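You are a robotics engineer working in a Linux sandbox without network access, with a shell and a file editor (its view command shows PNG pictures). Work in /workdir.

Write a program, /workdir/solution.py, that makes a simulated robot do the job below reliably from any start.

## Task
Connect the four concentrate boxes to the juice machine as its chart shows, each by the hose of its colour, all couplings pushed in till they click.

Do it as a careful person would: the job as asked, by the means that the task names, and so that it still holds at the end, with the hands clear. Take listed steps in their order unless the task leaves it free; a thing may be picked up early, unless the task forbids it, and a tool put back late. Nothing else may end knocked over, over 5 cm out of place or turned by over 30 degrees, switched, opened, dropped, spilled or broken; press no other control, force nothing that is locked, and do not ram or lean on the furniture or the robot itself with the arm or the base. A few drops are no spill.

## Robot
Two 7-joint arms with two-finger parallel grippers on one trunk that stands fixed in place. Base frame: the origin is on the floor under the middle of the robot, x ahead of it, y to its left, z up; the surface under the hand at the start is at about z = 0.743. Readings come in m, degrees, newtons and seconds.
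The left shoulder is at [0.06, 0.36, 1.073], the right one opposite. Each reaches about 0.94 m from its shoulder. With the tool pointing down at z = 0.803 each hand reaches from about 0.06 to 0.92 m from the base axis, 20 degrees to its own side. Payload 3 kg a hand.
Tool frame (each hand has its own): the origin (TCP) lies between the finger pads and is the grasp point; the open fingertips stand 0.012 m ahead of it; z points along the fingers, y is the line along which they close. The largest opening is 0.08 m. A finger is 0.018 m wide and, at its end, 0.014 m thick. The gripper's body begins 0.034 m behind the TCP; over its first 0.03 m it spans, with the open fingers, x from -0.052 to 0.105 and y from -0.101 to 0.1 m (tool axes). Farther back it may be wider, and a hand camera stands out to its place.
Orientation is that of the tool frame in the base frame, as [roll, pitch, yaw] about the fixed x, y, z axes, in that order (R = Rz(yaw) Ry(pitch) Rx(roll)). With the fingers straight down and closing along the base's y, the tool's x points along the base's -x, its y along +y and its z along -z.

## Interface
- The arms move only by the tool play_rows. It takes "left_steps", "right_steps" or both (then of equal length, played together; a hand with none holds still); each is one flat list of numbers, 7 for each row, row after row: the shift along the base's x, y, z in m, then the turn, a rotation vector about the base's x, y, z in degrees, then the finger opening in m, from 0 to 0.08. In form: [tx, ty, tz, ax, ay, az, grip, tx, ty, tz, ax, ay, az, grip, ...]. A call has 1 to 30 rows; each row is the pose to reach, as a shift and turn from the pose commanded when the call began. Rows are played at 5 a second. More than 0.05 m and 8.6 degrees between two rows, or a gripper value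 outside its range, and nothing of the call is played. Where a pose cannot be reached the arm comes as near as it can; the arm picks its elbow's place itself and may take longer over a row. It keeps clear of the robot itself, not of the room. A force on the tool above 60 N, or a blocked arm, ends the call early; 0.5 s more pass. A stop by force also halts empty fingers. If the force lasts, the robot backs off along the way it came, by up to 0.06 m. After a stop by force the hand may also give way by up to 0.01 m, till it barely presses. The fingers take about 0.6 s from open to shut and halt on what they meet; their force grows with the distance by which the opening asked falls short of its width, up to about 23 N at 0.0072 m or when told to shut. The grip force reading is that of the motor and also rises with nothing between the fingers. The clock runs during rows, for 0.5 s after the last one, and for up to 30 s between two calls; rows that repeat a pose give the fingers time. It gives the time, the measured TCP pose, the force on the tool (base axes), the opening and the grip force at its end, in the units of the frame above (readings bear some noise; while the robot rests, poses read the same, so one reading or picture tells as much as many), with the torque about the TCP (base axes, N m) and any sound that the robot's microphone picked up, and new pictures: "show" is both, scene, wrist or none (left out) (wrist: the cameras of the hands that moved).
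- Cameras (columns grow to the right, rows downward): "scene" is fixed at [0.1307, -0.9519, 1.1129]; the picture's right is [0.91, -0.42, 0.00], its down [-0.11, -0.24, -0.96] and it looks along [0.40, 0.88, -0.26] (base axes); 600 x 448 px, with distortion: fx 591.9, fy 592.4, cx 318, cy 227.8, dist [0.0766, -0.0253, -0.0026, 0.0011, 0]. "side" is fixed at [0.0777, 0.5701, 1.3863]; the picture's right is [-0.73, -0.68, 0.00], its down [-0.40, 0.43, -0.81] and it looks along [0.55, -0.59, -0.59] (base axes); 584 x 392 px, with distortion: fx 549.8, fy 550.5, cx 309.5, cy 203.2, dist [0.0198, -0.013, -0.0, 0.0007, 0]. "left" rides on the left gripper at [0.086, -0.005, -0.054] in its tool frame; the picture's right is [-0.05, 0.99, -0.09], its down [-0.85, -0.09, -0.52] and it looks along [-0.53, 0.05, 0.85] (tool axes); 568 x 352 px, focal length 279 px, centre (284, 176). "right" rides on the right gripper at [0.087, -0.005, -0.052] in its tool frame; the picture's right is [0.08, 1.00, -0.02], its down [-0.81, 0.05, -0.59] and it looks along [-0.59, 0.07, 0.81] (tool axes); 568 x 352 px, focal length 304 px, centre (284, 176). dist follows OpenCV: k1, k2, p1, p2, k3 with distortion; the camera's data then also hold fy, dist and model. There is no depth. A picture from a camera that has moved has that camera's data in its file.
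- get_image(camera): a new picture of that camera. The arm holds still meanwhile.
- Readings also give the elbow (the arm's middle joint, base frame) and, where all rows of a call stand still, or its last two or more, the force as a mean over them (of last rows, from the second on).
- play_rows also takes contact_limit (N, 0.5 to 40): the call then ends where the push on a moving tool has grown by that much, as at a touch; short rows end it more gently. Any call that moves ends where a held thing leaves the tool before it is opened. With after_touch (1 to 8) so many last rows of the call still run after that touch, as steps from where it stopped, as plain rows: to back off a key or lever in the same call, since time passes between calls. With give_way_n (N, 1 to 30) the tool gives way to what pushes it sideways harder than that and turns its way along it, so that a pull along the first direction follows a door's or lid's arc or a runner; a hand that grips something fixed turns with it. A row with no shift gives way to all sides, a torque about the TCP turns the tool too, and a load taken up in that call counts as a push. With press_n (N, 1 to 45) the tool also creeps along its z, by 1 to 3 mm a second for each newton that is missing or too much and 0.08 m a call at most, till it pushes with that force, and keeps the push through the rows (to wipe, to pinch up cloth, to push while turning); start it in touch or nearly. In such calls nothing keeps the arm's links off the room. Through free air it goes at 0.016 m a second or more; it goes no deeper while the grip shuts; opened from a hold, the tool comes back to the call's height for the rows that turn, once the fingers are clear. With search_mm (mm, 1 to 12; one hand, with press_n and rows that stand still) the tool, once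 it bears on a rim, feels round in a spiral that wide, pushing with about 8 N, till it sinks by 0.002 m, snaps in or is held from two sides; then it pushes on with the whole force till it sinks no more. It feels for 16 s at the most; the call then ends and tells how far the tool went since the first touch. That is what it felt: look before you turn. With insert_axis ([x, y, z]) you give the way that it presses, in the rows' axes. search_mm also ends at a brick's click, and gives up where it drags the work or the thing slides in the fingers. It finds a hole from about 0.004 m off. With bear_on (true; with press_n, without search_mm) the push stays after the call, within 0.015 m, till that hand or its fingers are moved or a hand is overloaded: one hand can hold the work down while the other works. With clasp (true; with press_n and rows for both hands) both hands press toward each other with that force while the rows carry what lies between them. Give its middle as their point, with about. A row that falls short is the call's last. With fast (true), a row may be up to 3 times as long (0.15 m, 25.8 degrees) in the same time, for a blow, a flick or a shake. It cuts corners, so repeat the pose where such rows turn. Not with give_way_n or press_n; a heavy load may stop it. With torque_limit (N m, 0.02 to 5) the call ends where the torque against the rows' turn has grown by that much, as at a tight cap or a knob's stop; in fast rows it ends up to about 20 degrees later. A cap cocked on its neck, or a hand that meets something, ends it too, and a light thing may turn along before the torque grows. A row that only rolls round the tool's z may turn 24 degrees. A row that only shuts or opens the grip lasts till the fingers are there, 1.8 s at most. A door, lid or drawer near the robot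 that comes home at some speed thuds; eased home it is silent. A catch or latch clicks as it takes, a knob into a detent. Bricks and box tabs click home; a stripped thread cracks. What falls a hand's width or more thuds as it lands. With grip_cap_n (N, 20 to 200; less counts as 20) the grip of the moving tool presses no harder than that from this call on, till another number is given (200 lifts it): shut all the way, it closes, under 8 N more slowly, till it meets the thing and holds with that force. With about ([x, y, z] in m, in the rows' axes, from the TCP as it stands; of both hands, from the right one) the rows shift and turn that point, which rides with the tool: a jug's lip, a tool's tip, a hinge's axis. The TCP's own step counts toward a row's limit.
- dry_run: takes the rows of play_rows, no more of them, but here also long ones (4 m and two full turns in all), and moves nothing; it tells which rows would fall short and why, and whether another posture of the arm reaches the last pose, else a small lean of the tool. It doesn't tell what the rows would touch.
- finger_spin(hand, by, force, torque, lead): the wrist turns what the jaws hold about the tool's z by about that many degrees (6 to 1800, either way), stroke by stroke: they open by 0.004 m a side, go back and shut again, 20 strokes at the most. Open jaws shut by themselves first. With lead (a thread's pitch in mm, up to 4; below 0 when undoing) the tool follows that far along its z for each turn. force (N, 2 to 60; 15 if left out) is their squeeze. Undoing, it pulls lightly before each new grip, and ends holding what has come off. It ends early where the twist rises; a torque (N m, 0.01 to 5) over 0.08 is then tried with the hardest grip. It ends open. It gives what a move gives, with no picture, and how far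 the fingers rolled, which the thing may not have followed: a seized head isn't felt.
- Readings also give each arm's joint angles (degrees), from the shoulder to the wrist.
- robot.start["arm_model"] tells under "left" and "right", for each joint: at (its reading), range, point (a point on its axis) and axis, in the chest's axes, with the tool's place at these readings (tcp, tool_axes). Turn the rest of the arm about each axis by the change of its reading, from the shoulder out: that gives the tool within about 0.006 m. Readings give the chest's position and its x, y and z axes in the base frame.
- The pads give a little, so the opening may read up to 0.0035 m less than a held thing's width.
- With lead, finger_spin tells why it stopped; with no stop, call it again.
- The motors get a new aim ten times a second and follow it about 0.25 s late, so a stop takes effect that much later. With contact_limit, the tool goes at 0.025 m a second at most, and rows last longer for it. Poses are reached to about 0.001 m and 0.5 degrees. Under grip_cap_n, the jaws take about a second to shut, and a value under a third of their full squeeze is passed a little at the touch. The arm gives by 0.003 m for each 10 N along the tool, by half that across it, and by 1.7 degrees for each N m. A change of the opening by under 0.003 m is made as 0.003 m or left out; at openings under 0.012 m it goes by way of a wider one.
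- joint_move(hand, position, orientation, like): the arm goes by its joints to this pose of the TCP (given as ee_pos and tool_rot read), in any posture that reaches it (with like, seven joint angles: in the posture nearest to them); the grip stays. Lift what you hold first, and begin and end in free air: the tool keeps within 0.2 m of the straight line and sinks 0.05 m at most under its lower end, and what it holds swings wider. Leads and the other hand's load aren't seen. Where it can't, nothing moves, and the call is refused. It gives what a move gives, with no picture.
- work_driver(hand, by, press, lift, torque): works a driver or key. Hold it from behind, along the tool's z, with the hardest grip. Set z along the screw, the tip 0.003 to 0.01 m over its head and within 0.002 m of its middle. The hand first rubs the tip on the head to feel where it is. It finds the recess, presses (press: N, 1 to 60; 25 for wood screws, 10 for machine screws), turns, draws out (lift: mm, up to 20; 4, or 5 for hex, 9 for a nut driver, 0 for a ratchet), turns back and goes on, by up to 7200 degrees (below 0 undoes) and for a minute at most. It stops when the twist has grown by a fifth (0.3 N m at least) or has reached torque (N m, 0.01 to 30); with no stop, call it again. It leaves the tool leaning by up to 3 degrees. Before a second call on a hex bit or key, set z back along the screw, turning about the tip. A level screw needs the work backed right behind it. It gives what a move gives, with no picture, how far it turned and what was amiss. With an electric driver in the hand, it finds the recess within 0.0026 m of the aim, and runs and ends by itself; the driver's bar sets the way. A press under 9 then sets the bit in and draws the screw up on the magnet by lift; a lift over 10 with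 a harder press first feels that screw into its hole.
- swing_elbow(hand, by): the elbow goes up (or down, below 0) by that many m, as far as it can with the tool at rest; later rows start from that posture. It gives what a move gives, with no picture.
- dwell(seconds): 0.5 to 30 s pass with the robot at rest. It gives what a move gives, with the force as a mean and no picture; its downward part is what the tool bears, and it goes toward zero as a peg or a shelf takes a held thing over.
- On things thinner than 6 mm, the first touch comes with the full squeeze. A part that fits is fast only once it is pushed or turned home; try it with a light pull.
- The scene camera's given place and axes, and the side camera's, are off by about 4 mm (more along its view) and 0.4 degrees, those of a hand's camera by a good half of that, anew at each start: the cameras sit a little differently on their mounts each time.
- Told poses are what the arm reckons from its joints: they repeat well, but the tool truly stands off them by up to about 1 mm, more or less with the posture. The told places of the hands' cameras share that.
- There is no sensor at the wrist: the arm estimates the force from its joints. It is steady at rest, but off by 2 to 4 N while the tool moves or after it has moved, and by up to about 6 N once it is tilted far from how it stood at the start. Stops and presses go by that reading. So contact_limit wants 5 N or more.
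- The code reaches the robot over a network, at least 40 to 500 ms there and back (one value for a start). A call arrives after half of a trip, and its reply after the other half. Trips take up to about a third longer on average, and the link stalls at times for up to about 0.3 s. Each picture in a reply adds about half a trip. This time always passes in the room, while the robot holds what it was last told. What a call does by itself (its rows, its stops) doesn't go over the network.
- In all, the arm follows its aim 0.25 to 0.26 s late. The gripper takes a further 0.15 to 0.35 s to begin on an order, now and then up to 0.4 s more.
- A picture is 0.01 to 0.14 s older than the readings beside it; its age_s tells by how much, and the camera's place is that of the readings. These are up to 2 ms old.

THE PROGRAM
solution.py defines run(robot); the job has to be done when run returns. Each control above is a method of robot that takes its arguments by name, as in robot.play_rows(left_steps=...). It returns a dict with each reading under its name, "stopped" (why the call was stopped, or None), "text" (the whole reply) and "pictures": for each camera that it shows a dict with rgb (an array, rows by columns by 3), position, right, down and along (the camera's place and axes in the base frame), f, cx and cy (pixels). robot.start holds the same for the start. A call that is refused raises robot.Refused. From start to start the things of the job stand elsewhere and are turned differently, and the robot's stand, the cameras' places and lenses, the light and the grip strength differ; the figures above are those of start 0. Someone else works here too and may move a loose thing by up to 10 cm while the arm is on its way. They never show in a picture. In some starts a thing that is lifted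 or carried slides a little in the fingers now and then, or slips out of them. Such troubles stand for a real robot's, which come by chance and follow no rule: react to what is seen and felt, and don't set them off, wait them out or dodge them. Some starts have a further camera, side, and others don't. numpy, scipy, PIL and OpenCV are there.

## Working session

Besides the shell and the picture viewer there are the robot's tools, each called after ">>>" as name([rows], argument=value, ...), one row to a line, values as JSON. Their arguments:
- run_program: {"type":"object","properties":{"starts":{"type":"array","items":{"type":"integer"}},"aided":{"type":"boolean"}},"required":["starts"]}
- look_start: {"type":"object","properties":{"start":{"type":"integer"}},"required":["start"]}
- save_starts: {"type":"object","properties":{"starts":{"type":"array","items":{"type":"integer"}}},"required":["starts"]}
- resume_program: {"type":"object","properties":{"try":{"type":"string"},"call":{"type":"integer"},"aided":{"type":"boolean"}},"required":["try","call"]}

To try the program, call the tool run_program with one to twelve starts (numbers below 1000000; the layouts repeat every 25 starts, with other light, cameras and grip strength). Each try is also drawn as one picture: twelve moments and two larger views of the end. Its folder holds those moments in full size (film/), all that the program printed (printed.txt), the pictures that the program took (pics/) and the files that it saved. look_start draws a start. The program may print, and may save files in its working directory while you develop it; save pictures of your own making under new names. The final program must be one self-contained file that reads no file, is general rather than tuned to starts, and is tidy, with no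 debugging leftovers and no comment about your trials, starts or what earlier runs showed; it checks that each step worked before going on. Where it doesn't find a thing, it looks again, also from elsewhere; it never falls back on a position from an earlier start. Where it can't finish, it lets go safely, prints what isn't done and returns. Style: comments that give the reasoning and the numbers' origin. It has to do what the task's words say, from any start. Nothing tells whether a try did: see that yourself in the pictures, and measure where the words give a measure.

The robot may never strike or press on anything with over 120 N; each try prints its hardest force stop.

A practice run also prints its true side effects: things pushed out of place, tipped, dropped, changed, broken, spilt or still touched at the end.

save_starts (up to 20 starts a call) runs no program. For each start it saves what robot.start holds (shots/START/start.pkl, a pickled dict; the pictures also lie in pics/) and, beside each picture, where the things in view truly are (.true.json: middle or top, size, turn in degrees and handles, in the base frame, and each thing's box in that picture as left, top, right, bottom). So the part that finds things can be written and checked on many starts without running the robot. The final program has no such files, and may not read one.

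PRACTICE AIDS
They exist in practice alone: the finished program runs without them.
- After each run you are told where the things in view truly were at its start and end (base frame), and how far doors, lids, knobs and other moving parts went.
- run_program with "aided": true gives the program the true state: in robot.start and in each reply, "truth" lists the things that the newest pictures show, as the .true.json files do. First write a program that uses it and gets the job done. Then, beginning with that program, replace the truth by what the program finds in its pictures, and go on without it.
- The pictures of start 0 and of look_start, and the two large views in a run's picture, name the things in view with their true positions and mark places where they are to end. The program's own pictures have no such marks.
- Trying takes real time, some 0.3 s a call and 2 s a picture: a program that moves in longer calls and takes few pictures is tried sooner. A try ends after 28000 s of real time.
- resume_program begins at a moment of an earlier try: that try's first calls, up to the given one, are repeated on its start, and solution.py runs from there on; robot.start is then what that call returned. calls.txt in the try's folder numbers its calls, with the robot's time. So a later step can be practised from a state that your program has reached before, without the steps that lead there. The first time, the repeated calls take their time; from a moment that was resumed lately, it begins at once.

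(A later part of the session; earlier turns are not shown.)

View /workdir/view/a.png

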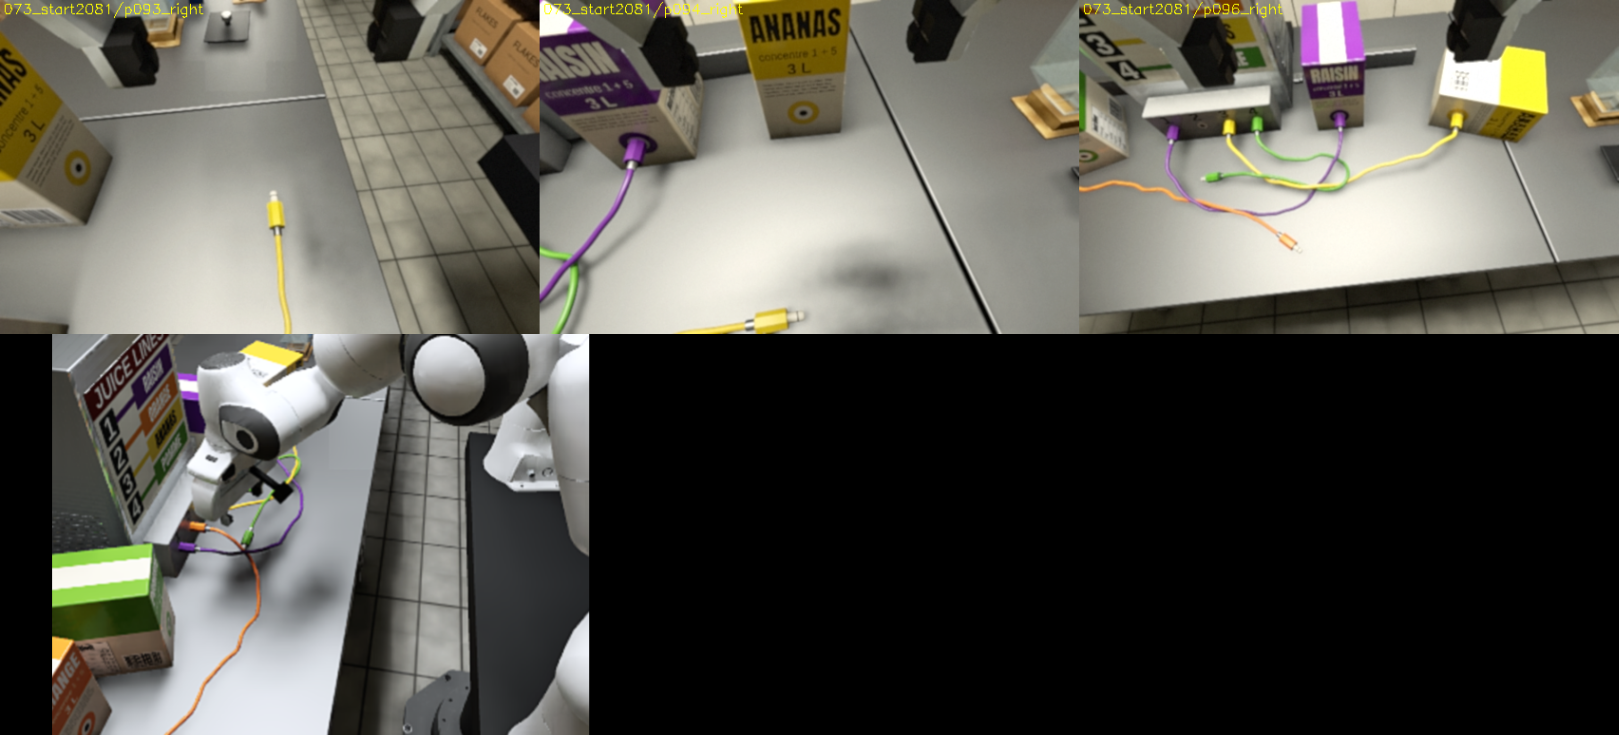

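```bash
cd /workdir && ls && wc -l src/*.py && cat src/g_job.py
```

```text
dev
pics
runs
shots
solution.py
src
src_013
src_016
src_019
src_025
src_026
src_037
src_046
src_052
src_062
src_064
src_068
src_069
src_072
src_073
start0
view
  113 src/a_head.py
  272 src/b_see.py
  211 src/c_move.py
  214 src/d_push.py
   36 src/dev_tail.py
  343 src/e_bench.py
  232 src/f_grip.py
  390 src/g_job.py
 1811 total
# ------------------------------------------------------------------------------------- the job

FIRMEST_PUSH = 42  # N, the most that a push fit takes


def feel_table(bench):
    """Take the table's height by a light touch: grips need it to a millimetre, the cameras give three."""
    arms = bench.arms
    spots = grid(steps(-0.24, -0.12, 0.02), steps(-0.45, 0.45, 0.03), fingertip_drop(0)).reshape(-1, 3)
    headings = np.zeros(len(spots))
    cost = (tightness(bench, "left", spots, headings, 0) + np.abs(spots[:, 1] - 0.2)
            + clutter(bench, None, spots, headings, 0.03, 0.03))
    for spot in spots[np.argsort(cost)[:9:3]]:
        arms.opening["left"] = 0
        pose = Pose(spot, 0)
        touched = (bench.descend("left", pose.shifted(0.012 * UP))
                   and not arms.move("left", pose.shifted(-0.012 * UP), step=0.0015, contact_limit=6))
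        error = arms.pose("left").at[2] - spot[2]
        bench.withdraw("left")
        log('table', touched, error, arms.frame.origin[2] + error)  #dev
        if touched and abs(error) < 0.006:  # any more, and it was a hose
            arms.frame = Frame(arms.frame.origin + error * UP, arms.frame.heading)
            NOTE['machine'] = (arms.frame.origin, arms.frame.heading)  #dev
            return


def touch_down(arms, hand, pose):
    """The last of the way down, with a lighter touch; gives the distance that is left."""
    for _ in range(2):  # the wrist's meeting a limit also feels like a touch
        if arms.move(hand, pose, step=0.003, contact_limit=7):
            break
    return np.linalg.norm(arms.pose(hand).at - pose.at)


def holds_hexagon(arms, hand):
    """By its flats or its edges; the pads give by about 1 mm."""
    return HEX_WIDTH - 0.003 < arms.gap(hand) < HEX_WIDTH / np.cos(np.pi / 6)


def holds_any(arms, hand):
    return 0.002 < arms.gap(hand) < 0.034  # up to a hexagon held askew


def take(bench, grip):
    """Grip as planned. False if the fingers didn't get there or hold the wrong thing."""
    arms, hand = bench.arms, grip.hand
    arms.opening[hand] = grip.opening
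    if not bench.descend(hand, grip.pose.shifted(0.025 * UP)):
        return False
    if touch_down(arms, hand, grip.pose) > (0.009 if grip.lift else 0.004):
        return False
    arms.grip(hand, 0)
    if grip.set_down:
        return not grip.opening or holds_any(arms, hand)
    # A hose that wedges under the closing fingers lifts them, and the hexagon would fold in that grip.
    return holds_hexagon(arms, hand) and arms.pose(hand).at[2] < grip.pose.at[2] + 0.004


def set_down(arms, hand, poses, lift, give=0):
    """Put what is held down at the first of some poses that it gets to, or else where it is."""
    for pose in poses:
        height = pose.at[2] + lift
        risen = arms.pose(hand).upright(height).shifted(give)
        if holds_any(arms, hand) and arms.feel(hand, risen, pose.upright(height)):
            break
    else:
        pose = arms.pose(hand).at_height(pose.at[2] + HOSE_WIDTH)
    if holds_any(arms, hand) and arms.feel(hand, pose.shifted(0.025 * UP)):
        touch_down(arms, hand, pose.shifted(0.002 * UP))


def rake(arms, grip):
    """Draw the fingertips along, then back off the hose; further, if a plugged one has come taut."""
    back = 0.02 if arms.move(grip.hand, grip.set_down, step=0.02, contact_limit=7) else 0.05
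    here = arms.pose(grip.hand)
    behind = here.shifted(np.clip(grip.pose.at - here.at, -back, back))
    arms.feel(grip.hand, behind, behind.shifted(0.03 * UP))


def carry(arms, hand, hole, aim):
    """Bring a held coupling before a hole, over the plugged ones; the hand turns only where its
    corners, 0.14 m out, miss the machine and the boxes. False if it is held up or lost on the way."""
    held = arms.pose(hand)
    lifted, before = held.upright(0.1), plug_pose(hole, -0.03).upright(0.1)
    out = lifted.in_front_of(-0.09)
    back = max(0, out.at[0] + 0.15) * ramp(abs(wrap(out.heading)), 15, 45)
    clear = out.shifted([-back, np.clip(before.at[1] - out.at[1], -back, back), 0])
    if not arms.feel(hand, held.shifted(0.025 * UP), lifted, out, clear, before, plug_pose(hole, -0.016, 0, 0.015)):
        return False
    arms.settle_wrist(hand)
    return holds_hexagon(arms, hand) and arms.feel(hand, plug_pose(hole, -0.015, *aim))


def swing(aside):
    """By how many degrees a box turns about its back when its coupling goes so far to the left."""
    return -np.degrees(aside / (BOX_DEPTH + HEX_LENGTH))


class Insertion:
    """One try at getting a coupling that has just been gripped into its hole."""

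    def __init__(self, bench, end, hand):
        self.arms, self.hand, self.hole = bench.arms, hand, bench.hole(end)
        self.inward, self.clicks = direction(self.hole.heading), self.arms.heard["snap"]
        box = bench.boxes[end.colour]
        self.may_slide = end.goal == "box"
        self.slack = max(hind_corner(box.origin, box.heading)[1], 0) * self.may_slide
        # By this much the hand holds the coupling higher than usual.
        self.raised = max(self.arms.pose(hand).at[2] - PLUG_HEIGHT, 0) * (end not in bench.half_in)
        self.aim = np.add(next(bench.aims[end]), (0, self.raised))
        self.entry = None  # the offset at which the hole was found

    def has_clicked(self):
        return self.arms.heard["snap"] > self.clicks

    def is_pending(self):
        """Whether the coupling is still in the fingers, and not yet home."""
        return not self.has_clicked() and HOSE_WIDTH < self.arms.gap(self.hand) < OPENING

    def offset(self, pose=None):
        """How deep in the hole, how far to its left and how far over it the hand puts the nipple."""
        at = (pose or self.arms.pose(self.hand)).at
        return self.hole.local(at) - self.hole.local(plug_pose(self.hole, 0).at)

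    def depth(self):
        return self.offset()[0]

    def loaded(self, force):
        """The pose to ask for so that the hand pushes inward with a force, and hardly at all aside."""
        felt = self.arms.force(self.hand)
        along = felt @ self.inward
        return self.arms.pose(self.hand).shifted(
            GIVE * (force + along) * self.inward + SIDE_GIVE * (felt - along * self.inward))

    def advance(self, by, **options):
        return self.arms.move(self.hand, self.arms.pose(self.hand).shifted(by * self.inward), step=0.003, **options)

    def press(self, force, sway):
        """Press on for a moment, swaying the coupling about its nipple by some degrees so that it
        doesn't bind. The force is set by the arm's give, so the hand can't run on when the coupling
        yields; it ends at 12 N, which the last 3 mm of the way take off. False after a force stop."""
        path, line = [], self.entry[1]
        for phase in np.linspace(0, 2 * np.pi, 14 if sway else 8)[1:]:
            push = 12 + (force - 12) * min(1, 1.5 * np.sin(phase / 2))
            x, y, z = self.offset(self.loaded(push))
            # Giving way any further would tilt the coupling or let its box swing about a rear corner.
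            pose = plug_pose(self.hole, x, np.clip(y, line - 0.002, line + 0.002),
                             np.clip(z, self.raised / 2 - 0.003, self.raised + 0.001))
            pose.heading += swing(y) + sway * np.sin(2 * phase)
            # The wrist gives by a degree or two. Swaying forward as well, the lug would strike the box.
            pose.tilt += push / 40 + 1.4 * sway * np.sin(phase) ** 2
            path.append(pose)
        nipple = 0.033 * self.inward - (PLUG_GRIP[2] + self.raised) * UP
        through = self.arms.move(self.hand, *path, about=list(nipple @ self.arms.frame.axes))
        log('  depth', self.offset(), self.has_clicked(), 'slack %.4f' % self.raised)  #dev
        return through

    def press_on(self, forces, deepest):
        """Press with rising forces, and with the last of them again for as long as that gains 0.4 mm.
        A force stop means that the gripper has met the box, a rising hand that the box has begun to tilt."""
        for force in forces + forces[-1:] * 2:
            before = self.depth()
            if not (self.is_pending() and before < self.slack + deepest and self.press(force, 2.5)):
                return
            if self.offset()[2] > self.raised + 0.003 or force == forces[-1] and self.depth() < before + 0.0004:
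                return

    def find_hole(self):
        """Feel for the hole. True if the nipple seems to be in it."""
        arms, hand, slack = self.arms, self.hand, self.slack
        for _ in range(2):  # a touch well short of the face is the drag of the hose
            arms.move(hand, plug_pose(self.hole, slack + 0.02, *self.aim), step=0.003, contact_limit=7)
            if self.depth() > -0.008:
                break
        touch, self.entry, sank = self.depth(), self.offset(), False
        # Sinking by 4 mm settles it at the machine; a box may only have slid against the rail.
        surely_in = slack + 0.011 if self.may_slide else min(max(touch, 0) + 0.004, 0.011)
        for force, sway in ((25, 0), (29, 2.5)):
            if self.is_pending() and self.depth() < surely_in:
                arms.move(hand, hold=11, press_n=18, search_mm=6, insert_axis=list(self.inward @ arms.frame.axes))
                log('  depth', self.offset(), self.has_clicked(), 'slack %.4f' % slack)  #dev
                self.entry, sank = self.offset(), sank or "sank" in str(arms.last["stopped"])
            if self.is_pending() and self.depth() < slack + 2 * NIPPLE_LENGTH:
                self.press(force, sway)
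        # The face may be 7 mm from where it was seen, so any less depth proves nothing. A search that
        # went further into the machine than the nipple is long has folded the coupling in the fingers.
        folded = not self.may_slide and self.entry[0] > NIPPLE_LENGTH + 0.007
        return not folded and (sank or self.depth() > min(touch + 0.005, 0.009))

    def loosen(self):
        self.arms.move(self.hand, self.loaded(0))
        self.arms.grip(self.hand, HEX_WIDTH + 0.008)

    def push_from_behind(self):
        """Take the ferrule and push on the hexagon's shoulder, where the fingers can't slip and the
        gripper is well off the box. Then take the hexagon again."""
        arms, hand = self.arms, self.hand
        arms.picture(hand); log('NOTE regrip')  #dev
        self.loosen()
        self.raised = 0.0
        arms.feel(hand, plug_pose(self.hole, self.entry[0] - 0.026, self.offset()[1]))
        arms.grip(hand, HEX_WIDTH - 0.006)
        at_shoulder = not self.advance(0.025, contact_limit=7)
        arms.grip(hand, 0)
        arms.picture(hand)  #dev
        if not (at_shoulder and HOSE_WIDTH < arms.gap(hand) < HEX_WIDTH - 0.006):  # a push would kink the hose
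            return
        self.press_on([33, 38, FIRMEST_PUSH, FIRMEST_PUSH + 5], NIPPLE_LENGTH)
        if holds_any(arms, hand):
            self.loosen()
            self.advance(0.013, contact_limit=7)
            arms.grip(hand, 0)

    def push_in(self):
        """True once the coupling has clicked; otherwise it is drawn out again."""
        if self.find_hole():
            self.press_on([33, 36, 39], 1.5 * NIPPLE_LENGTH)
            if self.is_pending():
                self.push_from_behind()
        if not self.has_clicked():
            self.arms.picture(self.hand)  #dev
            self.arms.move(self.hand, self.loaded(0))
            self.advance(-0.015 - self.depth())
        return self.has_clicked()

    def stays_in(self):
        """Try the coupling with a light pull."""
        pops = self.arms.heard["pop"]
        self.arms.move(self.hand, self.loaded(-5))
        return self.arms.heard["pop"] == pops


def put_aside(bench, end, grip):
    """Put down an end that didn't go in, along the table and a little outward: that draws its hose
    straight, where the way back could shove it over the edge."""
    y, side = bench.arms.pose(grip.hand).at[1], bench.side(end)
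    span = abs(y - bench.hole(end.other).origin[1]) * (end.other in bench.plugged)
    at = np.array([-0.17, y + side * np.clip(0.4 - span, 0, 0.08), PLUG_HEIGHT])
    poses = [Pose(at, 85 * side, PLUG_TILT), Pose(at, 60 * side, PLUG_TILT), grip.pose.at_height(PLUG_HEIGHT)]
    set_down(bench.arms, grip.hand, poses, 0.085)


def plug(bench, end, grip):
    """Plug a held end in and let go, or else put it down: a search in vain leaves it askew in the fingers."""
    arms, hand, hole = bench.arms, grip.hand, bench.hole(end)
    insertion = Insertion(bench, end, hand)
    if insertion.raised > .002: log('NOTE raised%d' % (1000 * insertion.raised))  #dev
    bench.clicked.discard(end)
    if not ((end in bench.half_in or carry(arms, hand, hole, insertion.aim)) and insertion.push_in()):
        log('plug', end, 'NONE')  #dev
        put_aside(bench, end, grip)
        return False
    log('plug', end, 'CLICK')  #dev
    x, y, _ = insertion.offset()
    if end.goal == "box":
        bench.place_box(end.colour, Frame(hole.world([min(x - NIPPLE_LENGTH, insertion.slack), y, 0]), hole.heading))
    else:
        bench.port_error += 0.7 * y  # the nipple's play makes a single reading a little unsure
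    if insertion.stays_in():
        bench.clicked.add(end)
    else: log('NOTE popped')  #dev
    arms.grip(hand, OPENING)
    # Where the fingers have slid forward, the gripper touches the face: it backs off before it rises.
    arms.feel(hand, arms.pose(hand).shifted(0.03 * UP - 0.04 * direction(hole.heading)))
    return end in bench.clicked


def best_grip(bench, end):
    return (not bench.is_waiting(end) and plug_grip(bench, end)) or freeing_grip(bench, end)


def leading_end(bench, colour):
    """The end to begin a loose hose with. Plugging the machine's end would shove the hose, unless the
    other end first draws it out toward the box; that also fetches it up from over the table's edge."""
    end = End(colour, "box")
    hose = bench.hose(end)
    slack = np.linalg.norm(hose[0] - bench.hole(end.other).origin) < DRAWN_OUT - 0.06 * (1 + bench.toil[end])
    hanging = end in bench.loose and end.other not in bench.loose and overhang(hose[-1])
    return end if bench.is_waiting(end) and (slack or hanging) else end.other


def lies_across(bench, end):
    """Whether the loose tail of a plugged hose rests on another hose, near the end by which that is
    still to be lifted. The tail would slide off it, over the table's edge or into a knot."""
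    tail = bench.hose(end)[:, :2]
    resting = tail[tail[:, 0] < -0.17]  # nearer the port, it still arches through the air
    heads = [bench.hose(other)[3:20, :2] for other in bench.loose
             if other.goal == "machine" and bench.side(other) == bench.side(end)]
    return any((np.linalg.norm(resting[:, None] - head, axis=2) < 0.008).any() for head in heads)


def next_move(bench):
    """The end to work on next and the grip for it. All hoses go to the machine first: then they can't
    fall, and it is bolted down, whereas a plugged box suffers every tug on its hose. The hindmost comes
    first, to which the others would bar the way; once a hand has room behind all, one near the edge does.
    The boxes follow side by side, first the outer one, whose hose then runs straight and out of the way.
    Only a tail that lies across another hose goes to its box at once."""
    def rank(end):
        setbacks = bench.toil[end] // 9
        if end.goal == "box" and end.other in bench.plugged:
            urgent = lies_across(bench, end)
            setbacks += (not urgent) + (not is_ready(bench, end.colour))
            return setbacks, end not in bench.half_in, -2 * urgent - bench.side(end), -abs(bench.hole(end).origin[1])
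        setbacks += end not in bench.half_in and end != leading_end(bench, end.colour)
        places = np.array([bench.hose(either)[0] for either in {end, end.other} - bench.plugged])
        behind = places[:, 0].max()
        return setbacks, end not in bench.half_in, -max(behind, -0.11), -overhang(places, 0.035).max(), -behind

    def is_open(end):
        return (end not in bench.plugged and bench.toil[end] < 36 and bench.has_room(end, 0.004)
                and {end, end.other} & {*bench.loose, *bench.hidden, *bench.half_in, *bench.plugged})

    for end in sorted(filter(is_open, ENDS), key=rank):
        grip = best_grip(bench, end)
        if grip:
            return end, grip
    return None, None


def work_on(bench, end, grip, boxes_fresh):
    """Take one end a step further, planned anew after a closer look. False if that went wrong."""
    if not bench.look_closer(grip.hand, end, grip.pose):
        bench.tried[end].append(grip)
        return False
    grip = best_grip(bench, end) or grip
    if end.goal == "box" and end in bench.loose and not grip.set_down:
        if not (bench.look_at_socket(grip.hand, end) or boxes_fresh):
            return False
    log('GRIP', grip)  #dev
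    worked = take(bench, grip)
    if not worked:
        log('take failed')  #dev
        bench.tried[end] += [grip] * 3
    elif grip.set_down:
        bench.tried[end].append(grip)
        if grip.lift:
            set_down(bench.arms, grip.hand, [grip.set_down, grip.pose.shifted(grip.give)], grip.lift, grip.give)
        else:
            rake(bench.arms, grip)
    else:
        worked = plug(bench, end, grip)
    bench.arms.grip(grip.hand, grip.opening)
    bench.shake_off(grip.hand)
    bench.withdraw(grip.hand)
    return worked


def connect_all(bench):
    pushes, shifts = [], itertools.cycle(VIEW_SHIFTS)
    shift, boxes_in_doubt, idle = next(shifts), True, 0
    for turn in range(60):
        if boxes_in_doubt:
            back_boxes(bench, pushes)
        bench.locate_couplings(shift)
        done = len(bench.plugged) == len(ENDS)
        # A hose may have dragged its box off; the coupling is then missed where it was.
        if (done or bench.plugged != bench.clicked) and not boxes_in_doubt:
            boxes_in_doubt = True
            continue
        if done:
            return
        if turn == 0:
            feel_table(bench)
        end, grip = next_move(bench)
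        log('NEXT', end, grip)  #dev
        if end:
            worked = work_on(bench, end, grip, boxes_fresh=boxes_in_doubt)
            bench.toil[end] += 1 if worked else 3
            boxes_in_doubt, idle = not worked, 0
        elif idle < 2 * len(VIEW_SHIFTS):
            shift, boxes_in_doubt, idle = next(shifts), True, idle + 1
        else:
            raise Unfinished("no further coupling can be found and reached")
    raise Unfinished("too many tries came to nothing")


def run(robot):
    bench = Bench(Arms(robot))
    try:
        bench.locate_machine()
        connect_all(bench)
    except (Unfinished, robot.Refused) as reason:
        print(f"Stopped: {reason}.")
        for hand in HANDS:
            bench.arms.grip(hand, max(bench.arms.opening[hand], OPENING))
    for end in ENDS:
        if end not in bench.plugged:
            print(f"Not done: the {end.colour} hose isn't connected to the {end.goal}.")
```

```bash
cd /workdir && cat src/e_bench.py
```

```text
# ---------------------------------------------------------------------- looking at the table

# When a look fails, the next one is taken from this much elsewhere.
VIEW_SHIFTS = np.array([[0, 0, 0], [-0.04, 0.08, 0.06], [0.03, -0.08, 0.04]])
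# The same, to the left and upward, for tries at a hole; the search finds it from 4 mm off.
AIMS = ((0, 0.0005), (0, -0.003), (0.004, 0), (-0.004, 0), (0, -0.007), (0, 0.004))


class Unfinished(Exception):
    """The job can't be taken any further."""


@dataclass(frozen=True)
class End:
    """One end of a hose, named for where it belongs: at the "machine" or at its "box"."""
    colour: str
    goal: str

    @property
    def other(self):
        return End(self.colour, "box" if self.goal == "machine" else "machine")


ENDS = [End(colour, goal) for colour in COLOURS for goal in ("machine", "box")]


class Bench:
    """What is known of the things on the table, and the looks that tell it."""

    def __init__(self, arms):
        self.arms = arms
        self.casts, self.offsets = dict.fromkeys(HANDS, 1.0), dict.fromkeys(HANDS, 0.0)
        self.ports, self.boxes = {}, {}  # by colour
        self.nudges = dict.fromkeys(COLOURS, 0)  # how often a box was pushed the last bit to the rail
        self.loose = {}  # the frames of the couplings that lie about, by end
        self.hidden = {}  # the same for one that is only reckoned from its hose
        self.half_in = set()  # the ends that stand in their holes without having clicked
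        self.clicked = set()  # the ends that were heard to go home
        self.plugged = set()  # those of them that are still seen there
        self.views = []  # of the hoses as they now lie
        self.port_error = 0.0  # how far to the left of where they were seen the ports were felt
        self.aims = {end: itertools.cycle(AIMS) for end in ENDS}
        self.tried = {end: [] for end in ENDS}  # the grips that led to no hole
        self.toil = dict.fromkeys(ENDS, 0)  # one for each move of an end, three for each that failed

    def hole(self, end):
        """The frame of the port or socket for an end; x leads into it."""
        if end.goal == "machine":
            return Frame(np.array([0, PORT_Y[self.ports[end.colour]] + self.port_error, HOLE_HEIGHT]))
        box = self.boxes[end.colour]
        return Frame(box.world([-BOX_DEPTH / 2, 0, HOLE_HEIGHT]), box.heading)

    def place_box(self, colour, socket):
        self.boxes[colour] = Frame(socket.world([BOX_DEPTH / 2, 0, 0]) * [1, 1, 0], socket.heading)
        NOTE['boxes'] = {c: (b.origin, b.heading) for c, b in self.boxes.items()}  #dev

    def side(self, end):
        """1 for the end that belongs on its hose's left, -1 for the other."""
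        return np.sign(self.hole(end).origin[1] - self.hole(end.other).origin[1])

    def is_waiting(self, end):
        """Whether a box's end still leaves it to the other one to be plugged first."""
        return end.goal == "box" and not {end, end.other} & (self.plugged | self.half_in) and self.toil[end] < 3

    def daring(self):
        """The arm's true limits lie about 12 mm or degrees beyond those that are reckoned with. An end
        that keeps giving trouble may use this much of that."""
        return 0.012 * ramp(max(self.toil[end] * (end not in self.plugged) for end in ENDS), 0, 3)

    def tall_things(self):
        return [CABINET, PORT_BLOCK] + [box_outline(box.origin, box.heading) for box in self.boxes.values()]

    def obstacles(self):
        """The outlines of all that a hand on the table has to keep off."""
        stubs = [rectangle(hole.origin, hole.heading, -0.042, 0, 0.011) for hole in map(self.hole, self.plugged)]
        return self.tall_things() + stubs

    def has_room(self, end, depth):
        """Whether a hand can bring an end so deep into its hole."""
        pose = plug_pose(self.hole(end), depth)
        return hand_room(pose.at, pose.heading, pose.tilt, self.tall_things()) > 0

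    def view(self, hand):
        return View(self.arms.picture(hand), self.arms.frame, self.casts[hand], self.offsets[hand])

    def overview(self, tilt, shift):
        """A view of each half of the table from above its front edge."""
        self.arms.opening = dict.fromkeys(HANDS, 0.08)
        poses = {hand: camera_pose(shift + [-0.36, 0.27 * side, 0.5], 0, tilt) for hand, side in HANDS.items()}
        for _ in range(2):  # an arm that was stuck has been freed by the first try
            if self.arms.play({hand: [pose] for hand, pose in poses.items()}) or self.arms.last["stopped"]:
                break
        for hand, pose in poses.items():
            self.arms.untwist(hand, pose)
        return [self.view(hand) for hand in HANDS]

    def locate_machine(self):
        """Find the machine, take up its frame and read its chart."""
        for shift in VIEW_SHIFTS:
            self.arms.frame = base = Frame(np.zeros(3))
            self.arms.play({hand: [Pose(shift + [0.45, 0.24 * side, 1.15], -22 * side, 38)]
                            for hand, side in HANDS.items()})
            pictures = {hand: self.arms.picture(hand) for hand in HANDS}
            self.offsets = {hand: camera_offset(View(pictures[hand], base), self.arms.pose(hand)) for hand in HANDS}
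            machine = find_machine([View(pictures[hand], base, offset=self.offsets[hand]) for hand in HANDS])
            log('machine', machine); NOTE['machine'] = machine and (machine.origin, machine.heading)  #dev
            if machine is None:
                continue
            self.arms.frame, self.casts = machine, dict.fromkeys(HANDS, 1.0)
            self.casts = dict(zip(HANDS, map(colour_cast, self.overview(-7, shift))))
            self.ports = read_chart([View(pictures[hand], machine, self.casts[hand], self.offsets[hand])
                                     for hand in HANDS])
            log('ports', self.ports); NOTE['casts'] = self.casts; NOTE['offsets'] = self.offsets  #dev
            if self.ports:
                return
        raise Unfinished("the machine's chart can't be read")

    def locate_boxes(self):
        for shift in VIEW_SHIFTS:
            boxes = find_boxes(self.overview(17, shift))
            if boxes:
                self.boxes = boxes
                NOTE['boxes'] = {c: (b.origin, b.heading) for c, b in boxes.items()}  #dev
                return
        raise Unfinished("the four boxes can't be made out")

    def add_view(self, view):
        """Keep a view of the hoses, without the colours of the chart and the boxes."""
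        view.blank(grid([0.042, 0.4], [-0.16, 0.16], [0.05, 0.44]))
        for box in self.boxes.values():
            view.blank(box.world(grid([-0.084, 0.084], [-0.056, 0.056], [0.015, 0.195])))
        self.views.append(view)

    def check_plugged(self, views):
        """A click is trusted while anything of the coupling shows, since hoses may hide most of it.
        After a pop, the one that shows least has come off."""
        fills = {end: filling(views, end.colour, self.hole(end)) for end in ENDS}
        emptiest = sorted(self.clicked, key=fills.get)[:self.arms.heard["pop"]]
        self.arms.heard["pop"] = 0
        self.clicked -= {end for end in emptiest if fills[end] < 0.22}
        self.plugged = {end for end in self.clicked if fills[end] > 0.05}
        self.half_in = {end for end in ENDS if fills[end] > 0.3} - self.clicked
        log('  filled', ' '.join('%.2f' % fills[e] + '*' * (e in self.clicked) for e in ENDS))  #dev
        if self.plugged != self.clicked: log('NOTE unseen', self.clicked - self.plugged)  #dev
        if self.half_in: log('NOTE half', self.half_in)  #dev

    def locate_couplings(self, shift):
        views = self.overview(-7, shift)
        self.check_plugged(views)
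        self.views, self.loose, self.hidden = [], {}, {}
        for view in views:
            self.add_view(view)
        for colour in {end.colour for end in ENDS if end not in self.plugged}:
            self.locate_ends(colour)
        self.half_in -= self.loose.keys()
        self.mark_couplings()

    def locate_ends(self, colour):
        """Find the loose ends of one hose; the one further left is to go to the hole further left."""
        ends = sorted((end for end in ENDS if end.colour == colour and end not in self.plugged), key=self.side)
        fits = [(score, coupling) for view, side in zip(self.views, HANDS.values())
                for score, coupling in fit_couplings(view, colour, np.array([-0.13, 0.28 * side, HEX_WIDTH / 2]),
                                                     steps(0, 345, 15), 0.24, 0.32, 0.002, least=0.25)
                if not self.is_plugged(view, coupling)]
        found = [coupling for score, coupling in distinct(fits, 0.04)[:len(ends)] if score > SURE_COUPLING]
        log('couplings', colour, ['%.2f %.3f %.3f %d' % (s, *c.origin[:2], wrap(c.heading)) for s, c in distinct(fits, 0.04)[:3]])  #dev
        record = self.loose
        if fits and not found and len(ends) == 2:  # poor fits are pieces of the hose, which lead to an end
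            traces = [trace_hose(self.views, colour, piece) for _, piece in distinct(fits, 0.04)[:8]]
            *_, before, last = max(traces, key=len)
            found, record = [Frame(last + 3 * (last - before), heading_of(last - before))], self.hidden
        for coupling in found:
            rest = [other.origin for other in found if other is not coupling]
            far = rest[0] if rest else trace_hose(self.views, colour, coupling)[-1]
            record[ends[-1] if coupling.origin[1] > far[1] else ends[0]] = coupling

    def mark_couplings(self):
        """Glare turns parts of an orange coupling yellow; they mustn't pass for another hose."""
        for view, (end, coupling) in itertools.product(self.views, self.loose.items()):
            view.blank(coupling.world(grid([-0.016, 0.016], [-0.011, 0.011], [0, 0.004])), keep=end.colour)

    def is_plugged(self, view, coupling):
        """Whether what seems to lie on the table is a plugged coupling higher up on the same ray."""
        ray = view.position - coupling.origin
        raised = coupling.origin + ray * (HOLE_HEIGHT - coupling.origin[2]) / ray[2]
        return any(np.linalg.norm(self.hole(end).world([-HEX_LENGTH / 2, 0, 0]) - raised) < 0.022
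                   for end in self.plugged | self.half_in)

    def hose(self, end):
        """Points 1 cm apart from an end along its hose. An end that is hidden or hangs over the edge
        is reckoned from the other one, as if the unseen rest of the hose ran straight on."""
        known = self.loose | self.hidden
        if end in known:
            return trace_hose(self.views, end.colour, known[end])
        hole = self.hole(end.other)
        other = known.get(end.other, Frame(hole.world([-HEX_LENGTH / 2, 0, 0]), hole.heading))
        seen = trace_hose(self.views, end.colour, other)
        rest = np.arange(1, 100 * HOSE_LENGTH + 5 - len(seen)) / 100
        return np.vstack([seen, seen[-1] + np.outer(rest, direction(heading_of(seen[-1] - seen[-8:][0])))])[::-1]

    def look_at_socket(self, hand, end):
        """Correct a box's place by its socket, seen from straight ahead. False if it isn't there."""
        hole = self.hole(end)
        self.arms.opening[hand] = 0.08
        self.approach(hand, Pose(hole.world([-0.17, 0, 0]), hole.heading))
        NOTE['hole'] = (hole.origin, hole.heading, end.colour)  #dev
        socket = find_socket(self.view(hand), hole)
        NOTE.pop('hole')  #dev
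        if socket:
            self.place_box(end.colour, socket)
        return socket is not None

    def look_closer(self, hand, end, pose):
        """Look down on where an end is to be gripped. False if its coupling is no longer there."""
        self.arms.opening[hand] = 0.08
        self.approach(hand, pose)
        self.add_view(self.view(hand))
        view, coupling = self.views[-1], self.loose.get(end)
        if coupling is None or view.distance(coupling.world(grid([-0.03, 0.03], [-0.01, 0.01], 0))).max() > 1:
            return True
        fits = list(fit_couplings(view, end.colour, coupling.origin, coupling.heading + steps(-24, 24, 3),
                                  0.02, 0.02, 0.001, least=0.35))  # a hose may cover half of it
        log('closer', end, ['%.2f %.3f %.3f %d' % (s, *c.origin[:2], wrap(c.heading)) for s, c in fits])  #dev
        self.loose[end] = best_of(fit for fit in fits if fit[0] > SURE_COUPLING) or coupling
        self.mark_couplings()
        return bool(fits)

    def approach(self, hand, pose):
        """Bring a hand over a pose, from the front so as to miss the machine; the other one makes room."""
        other, = HANDS.keys() - {hand}
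        aside = Pose(self.arms.frame.local([0.4, 0.55 * HANDS[other], 1.2]), 0)
        return self.arms.play({hand: way_out(pose)[:0:-1], other: [aside]})

    def descend(self, hand, pose):
        return self.approach(hand, pose) and self.arms.feel(hand, way_out(pose)[0], pose)

    def shake_off(self, hand):
        """A hose can hang in the crook of a finger, above its pad. It drops when the open hand turns
        to and fro, which is done low and far enough forward to miss everything."""
        arms, here = self.arms, self.arms.pose(hand)
        risen = here.upright(max(here.at[2], 0.09))
        easy = arms.easy_heading(hand, risen.at)
        headings = np.clip(here.heading + np.array([40, -40, 0]), easy - 150, easy + 150)
        spots = risen.in_front_of(-0.1).at_height(0.13).at - np.outer(steps(0, 0.1, 0.005), direction(0))
        room = hand_room(spots[:, None], np.linspace(*headings[:2], 9)[None], 0, self.tall_things()).min(1)
        spot = spots[np.argmax(room > 0.025)]
        if arms.feel(hand, risen, Pose(spot, here.heading)):
            arms.opening[hand] = 0.08
            arms.feel(hand, *(Pose(spot, heading) for heading in headings))

    def slacken(self, hand):
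        """A taut hose clings to the edge of a pad. It falls off low down and near the holes."""
        here = self.arms.pose(hand)
        room = hand_room(here.at, here.heading, here.tilt, self.tall_things())
        nearer = here.shifted(max(room - 0.02, 0) * direction(0))
        self.arms.feel(hand, nearer.in_front_of(-0.075).at_height(0.075))

    def withdraw(self, hand):
        """Take an empty hand up by feel: a plugged hose that has caught on it drags its box from 8 N on."""
        arms = self.arms
        for limit in (7, 9, 11, 11, 11):
            if arms.move(hand, *way_out(arms.pose(hand)), step=0.02, contact_limit=limit):
                return
            if not arms.last["stopped"]:
                break
            log('NOTE hooked')  #dev
            if arms.pose(hand).at[0] < -0.05:  # further back, it would come down on a box
                self.slacken(hand)
                self.shake_off(hand)
        # The wrist can't right itself here; in free air the next overview will see to that.
        high = arms.pose(hand).at_height(0.4)
        arms.feel(hand, high, high.in_front_of(-0.25))
        if arms.last["stopped"] and arms.pose(hand).at[2] < TRAVEL_HEIGHT:
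            raise Unfinished(f"the {hand} hand is caught")


def way_out(pose):
    """Upright, then straight up, then forward to pass the machine, and higher than a hose reaches.
    Over the boxes the hand keeps its lean, without which it may not reach that far."""
    over = pose.upright(TRAVEL_HEIGHT)
    front = over.in_front_of(-0.12).shifted(0.06 * UP)
    if pose.at[2] > OVER_BOXES:
        return [pose, pose.at_height(TRAVEL_HEIGHT), front]
    return [pose.upright(pose.at[2] + 0.07), over, front]


# --------------------------------------------------------------------------- backing the boxes

def is_ready(bench, colour):
    """Whether a box may stay as it is: backed within the cameras' error, in reach of its hose, and
    square enough to leave the hand room at all holes near it. Once it is plugged, it only has to
    keep out of the way and near its place."""
    box, (low, high) = bench.boxes[colour], slot_limits(bench.ports[colour])
    roomy = all(bench.has_room(end, NIPPLE_LENGTH) for end in set(ENDS) - bench.clicked
                if abs(bench.hole(end).origin[1] - box.origin[1]) < 0.19)
    turn, play = (12, 0.01) if roomy else (4.5, 0.007)
    play += 0.006 * min(bench.nudges[colour], 2)  # after that, it is nearer the rail than it looks
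    if End(colour, "box") in bench.clicked:
        return is_backed(box.origin, box.heading, *((24, 0.035) if roomy else (turn, play)))
    return (is_backed(box.origin, box.heading, turn, play)
            and all(low - 0.008 < y < high + 0.008 for _, y, _ in box.world(grid([-0.08, 0.08], 0, 0))))


def do_push(bench, push):
    arms, hand, rest, stalls = bench.arms, push.hand, push.path, 0
    arms.opening[hand] = push.opening
    if bench.descend(hand, rest[0]):
        # A box sticks and slips. At 8 mm a second its jerks stay small, and 40 N is more than it
        # needs. After a stop the push goes on from there, for as long as it gets further.
        while len(rest) > 1 and stalls < 2:
            if arms.move(hand, *rest[1:7], step=0.002, contact_limit=max(40 - np.linalg.norm(arms.force(hand)), 10)):
                rest, stalls = rest[6:], 0
                continue
            here = arms.pose(hand).at
            made = np.argmin([np.linalg.norm(pose.at - here) for pose in rest])
            rest = [pose.shifted((here - rest[made].at) * [0.5, 0.5, 0]) for pose in rest[made:]]
            stalls = 0 if made else stalls + 1
        bench.nudges[push.colour] += all(is_backed(box.origin, box.heading, 4.5, 0.02)
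                                         for box in (bench.boxes[push.colour], push.result))
        first, touch, here = push.path[0], push.path[RUN_UP], arms.pose(hand)
        arms.move(hand, here.shifted(1.3 * turned(first.at - touch.at, here.heading - first.heading)), step=0.005)
    bench.withdraw(hand)


def back_boxes(bench, tried):
    """Find the boxes and push those that need it against the rail, with a new look after a push on each side."""
    while True:
        bench.locate_boxes()
        plans = []
        for side in HANDS.values():
            movable = [colour for colour, box in bench.boxes.items()
                       if box.origin[1] * side > 0 and not is_ready(bench, colour)
                       and sum(push.colour == colour for push in tried) < 9]
            if movable:
                plans.append(plan_pushes(bench.arms, bench.boxes, movable, bench.ports, tried))
                log('plan', ' ; '.join('%s z%d%s n%d > %.3f %.3f %.0f' % (p.colour, 100 * p.path[0].at[2], '*' * (p.opening > .02), len(p.path), *p.result.origin[:2], p.result.heading) for p in plans[-1]))  #dev
        if not any(plans):
            return
        for plan in filter(None, plans):
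            do_push(bench, plan[0])
            tried.append(plan[0])
```

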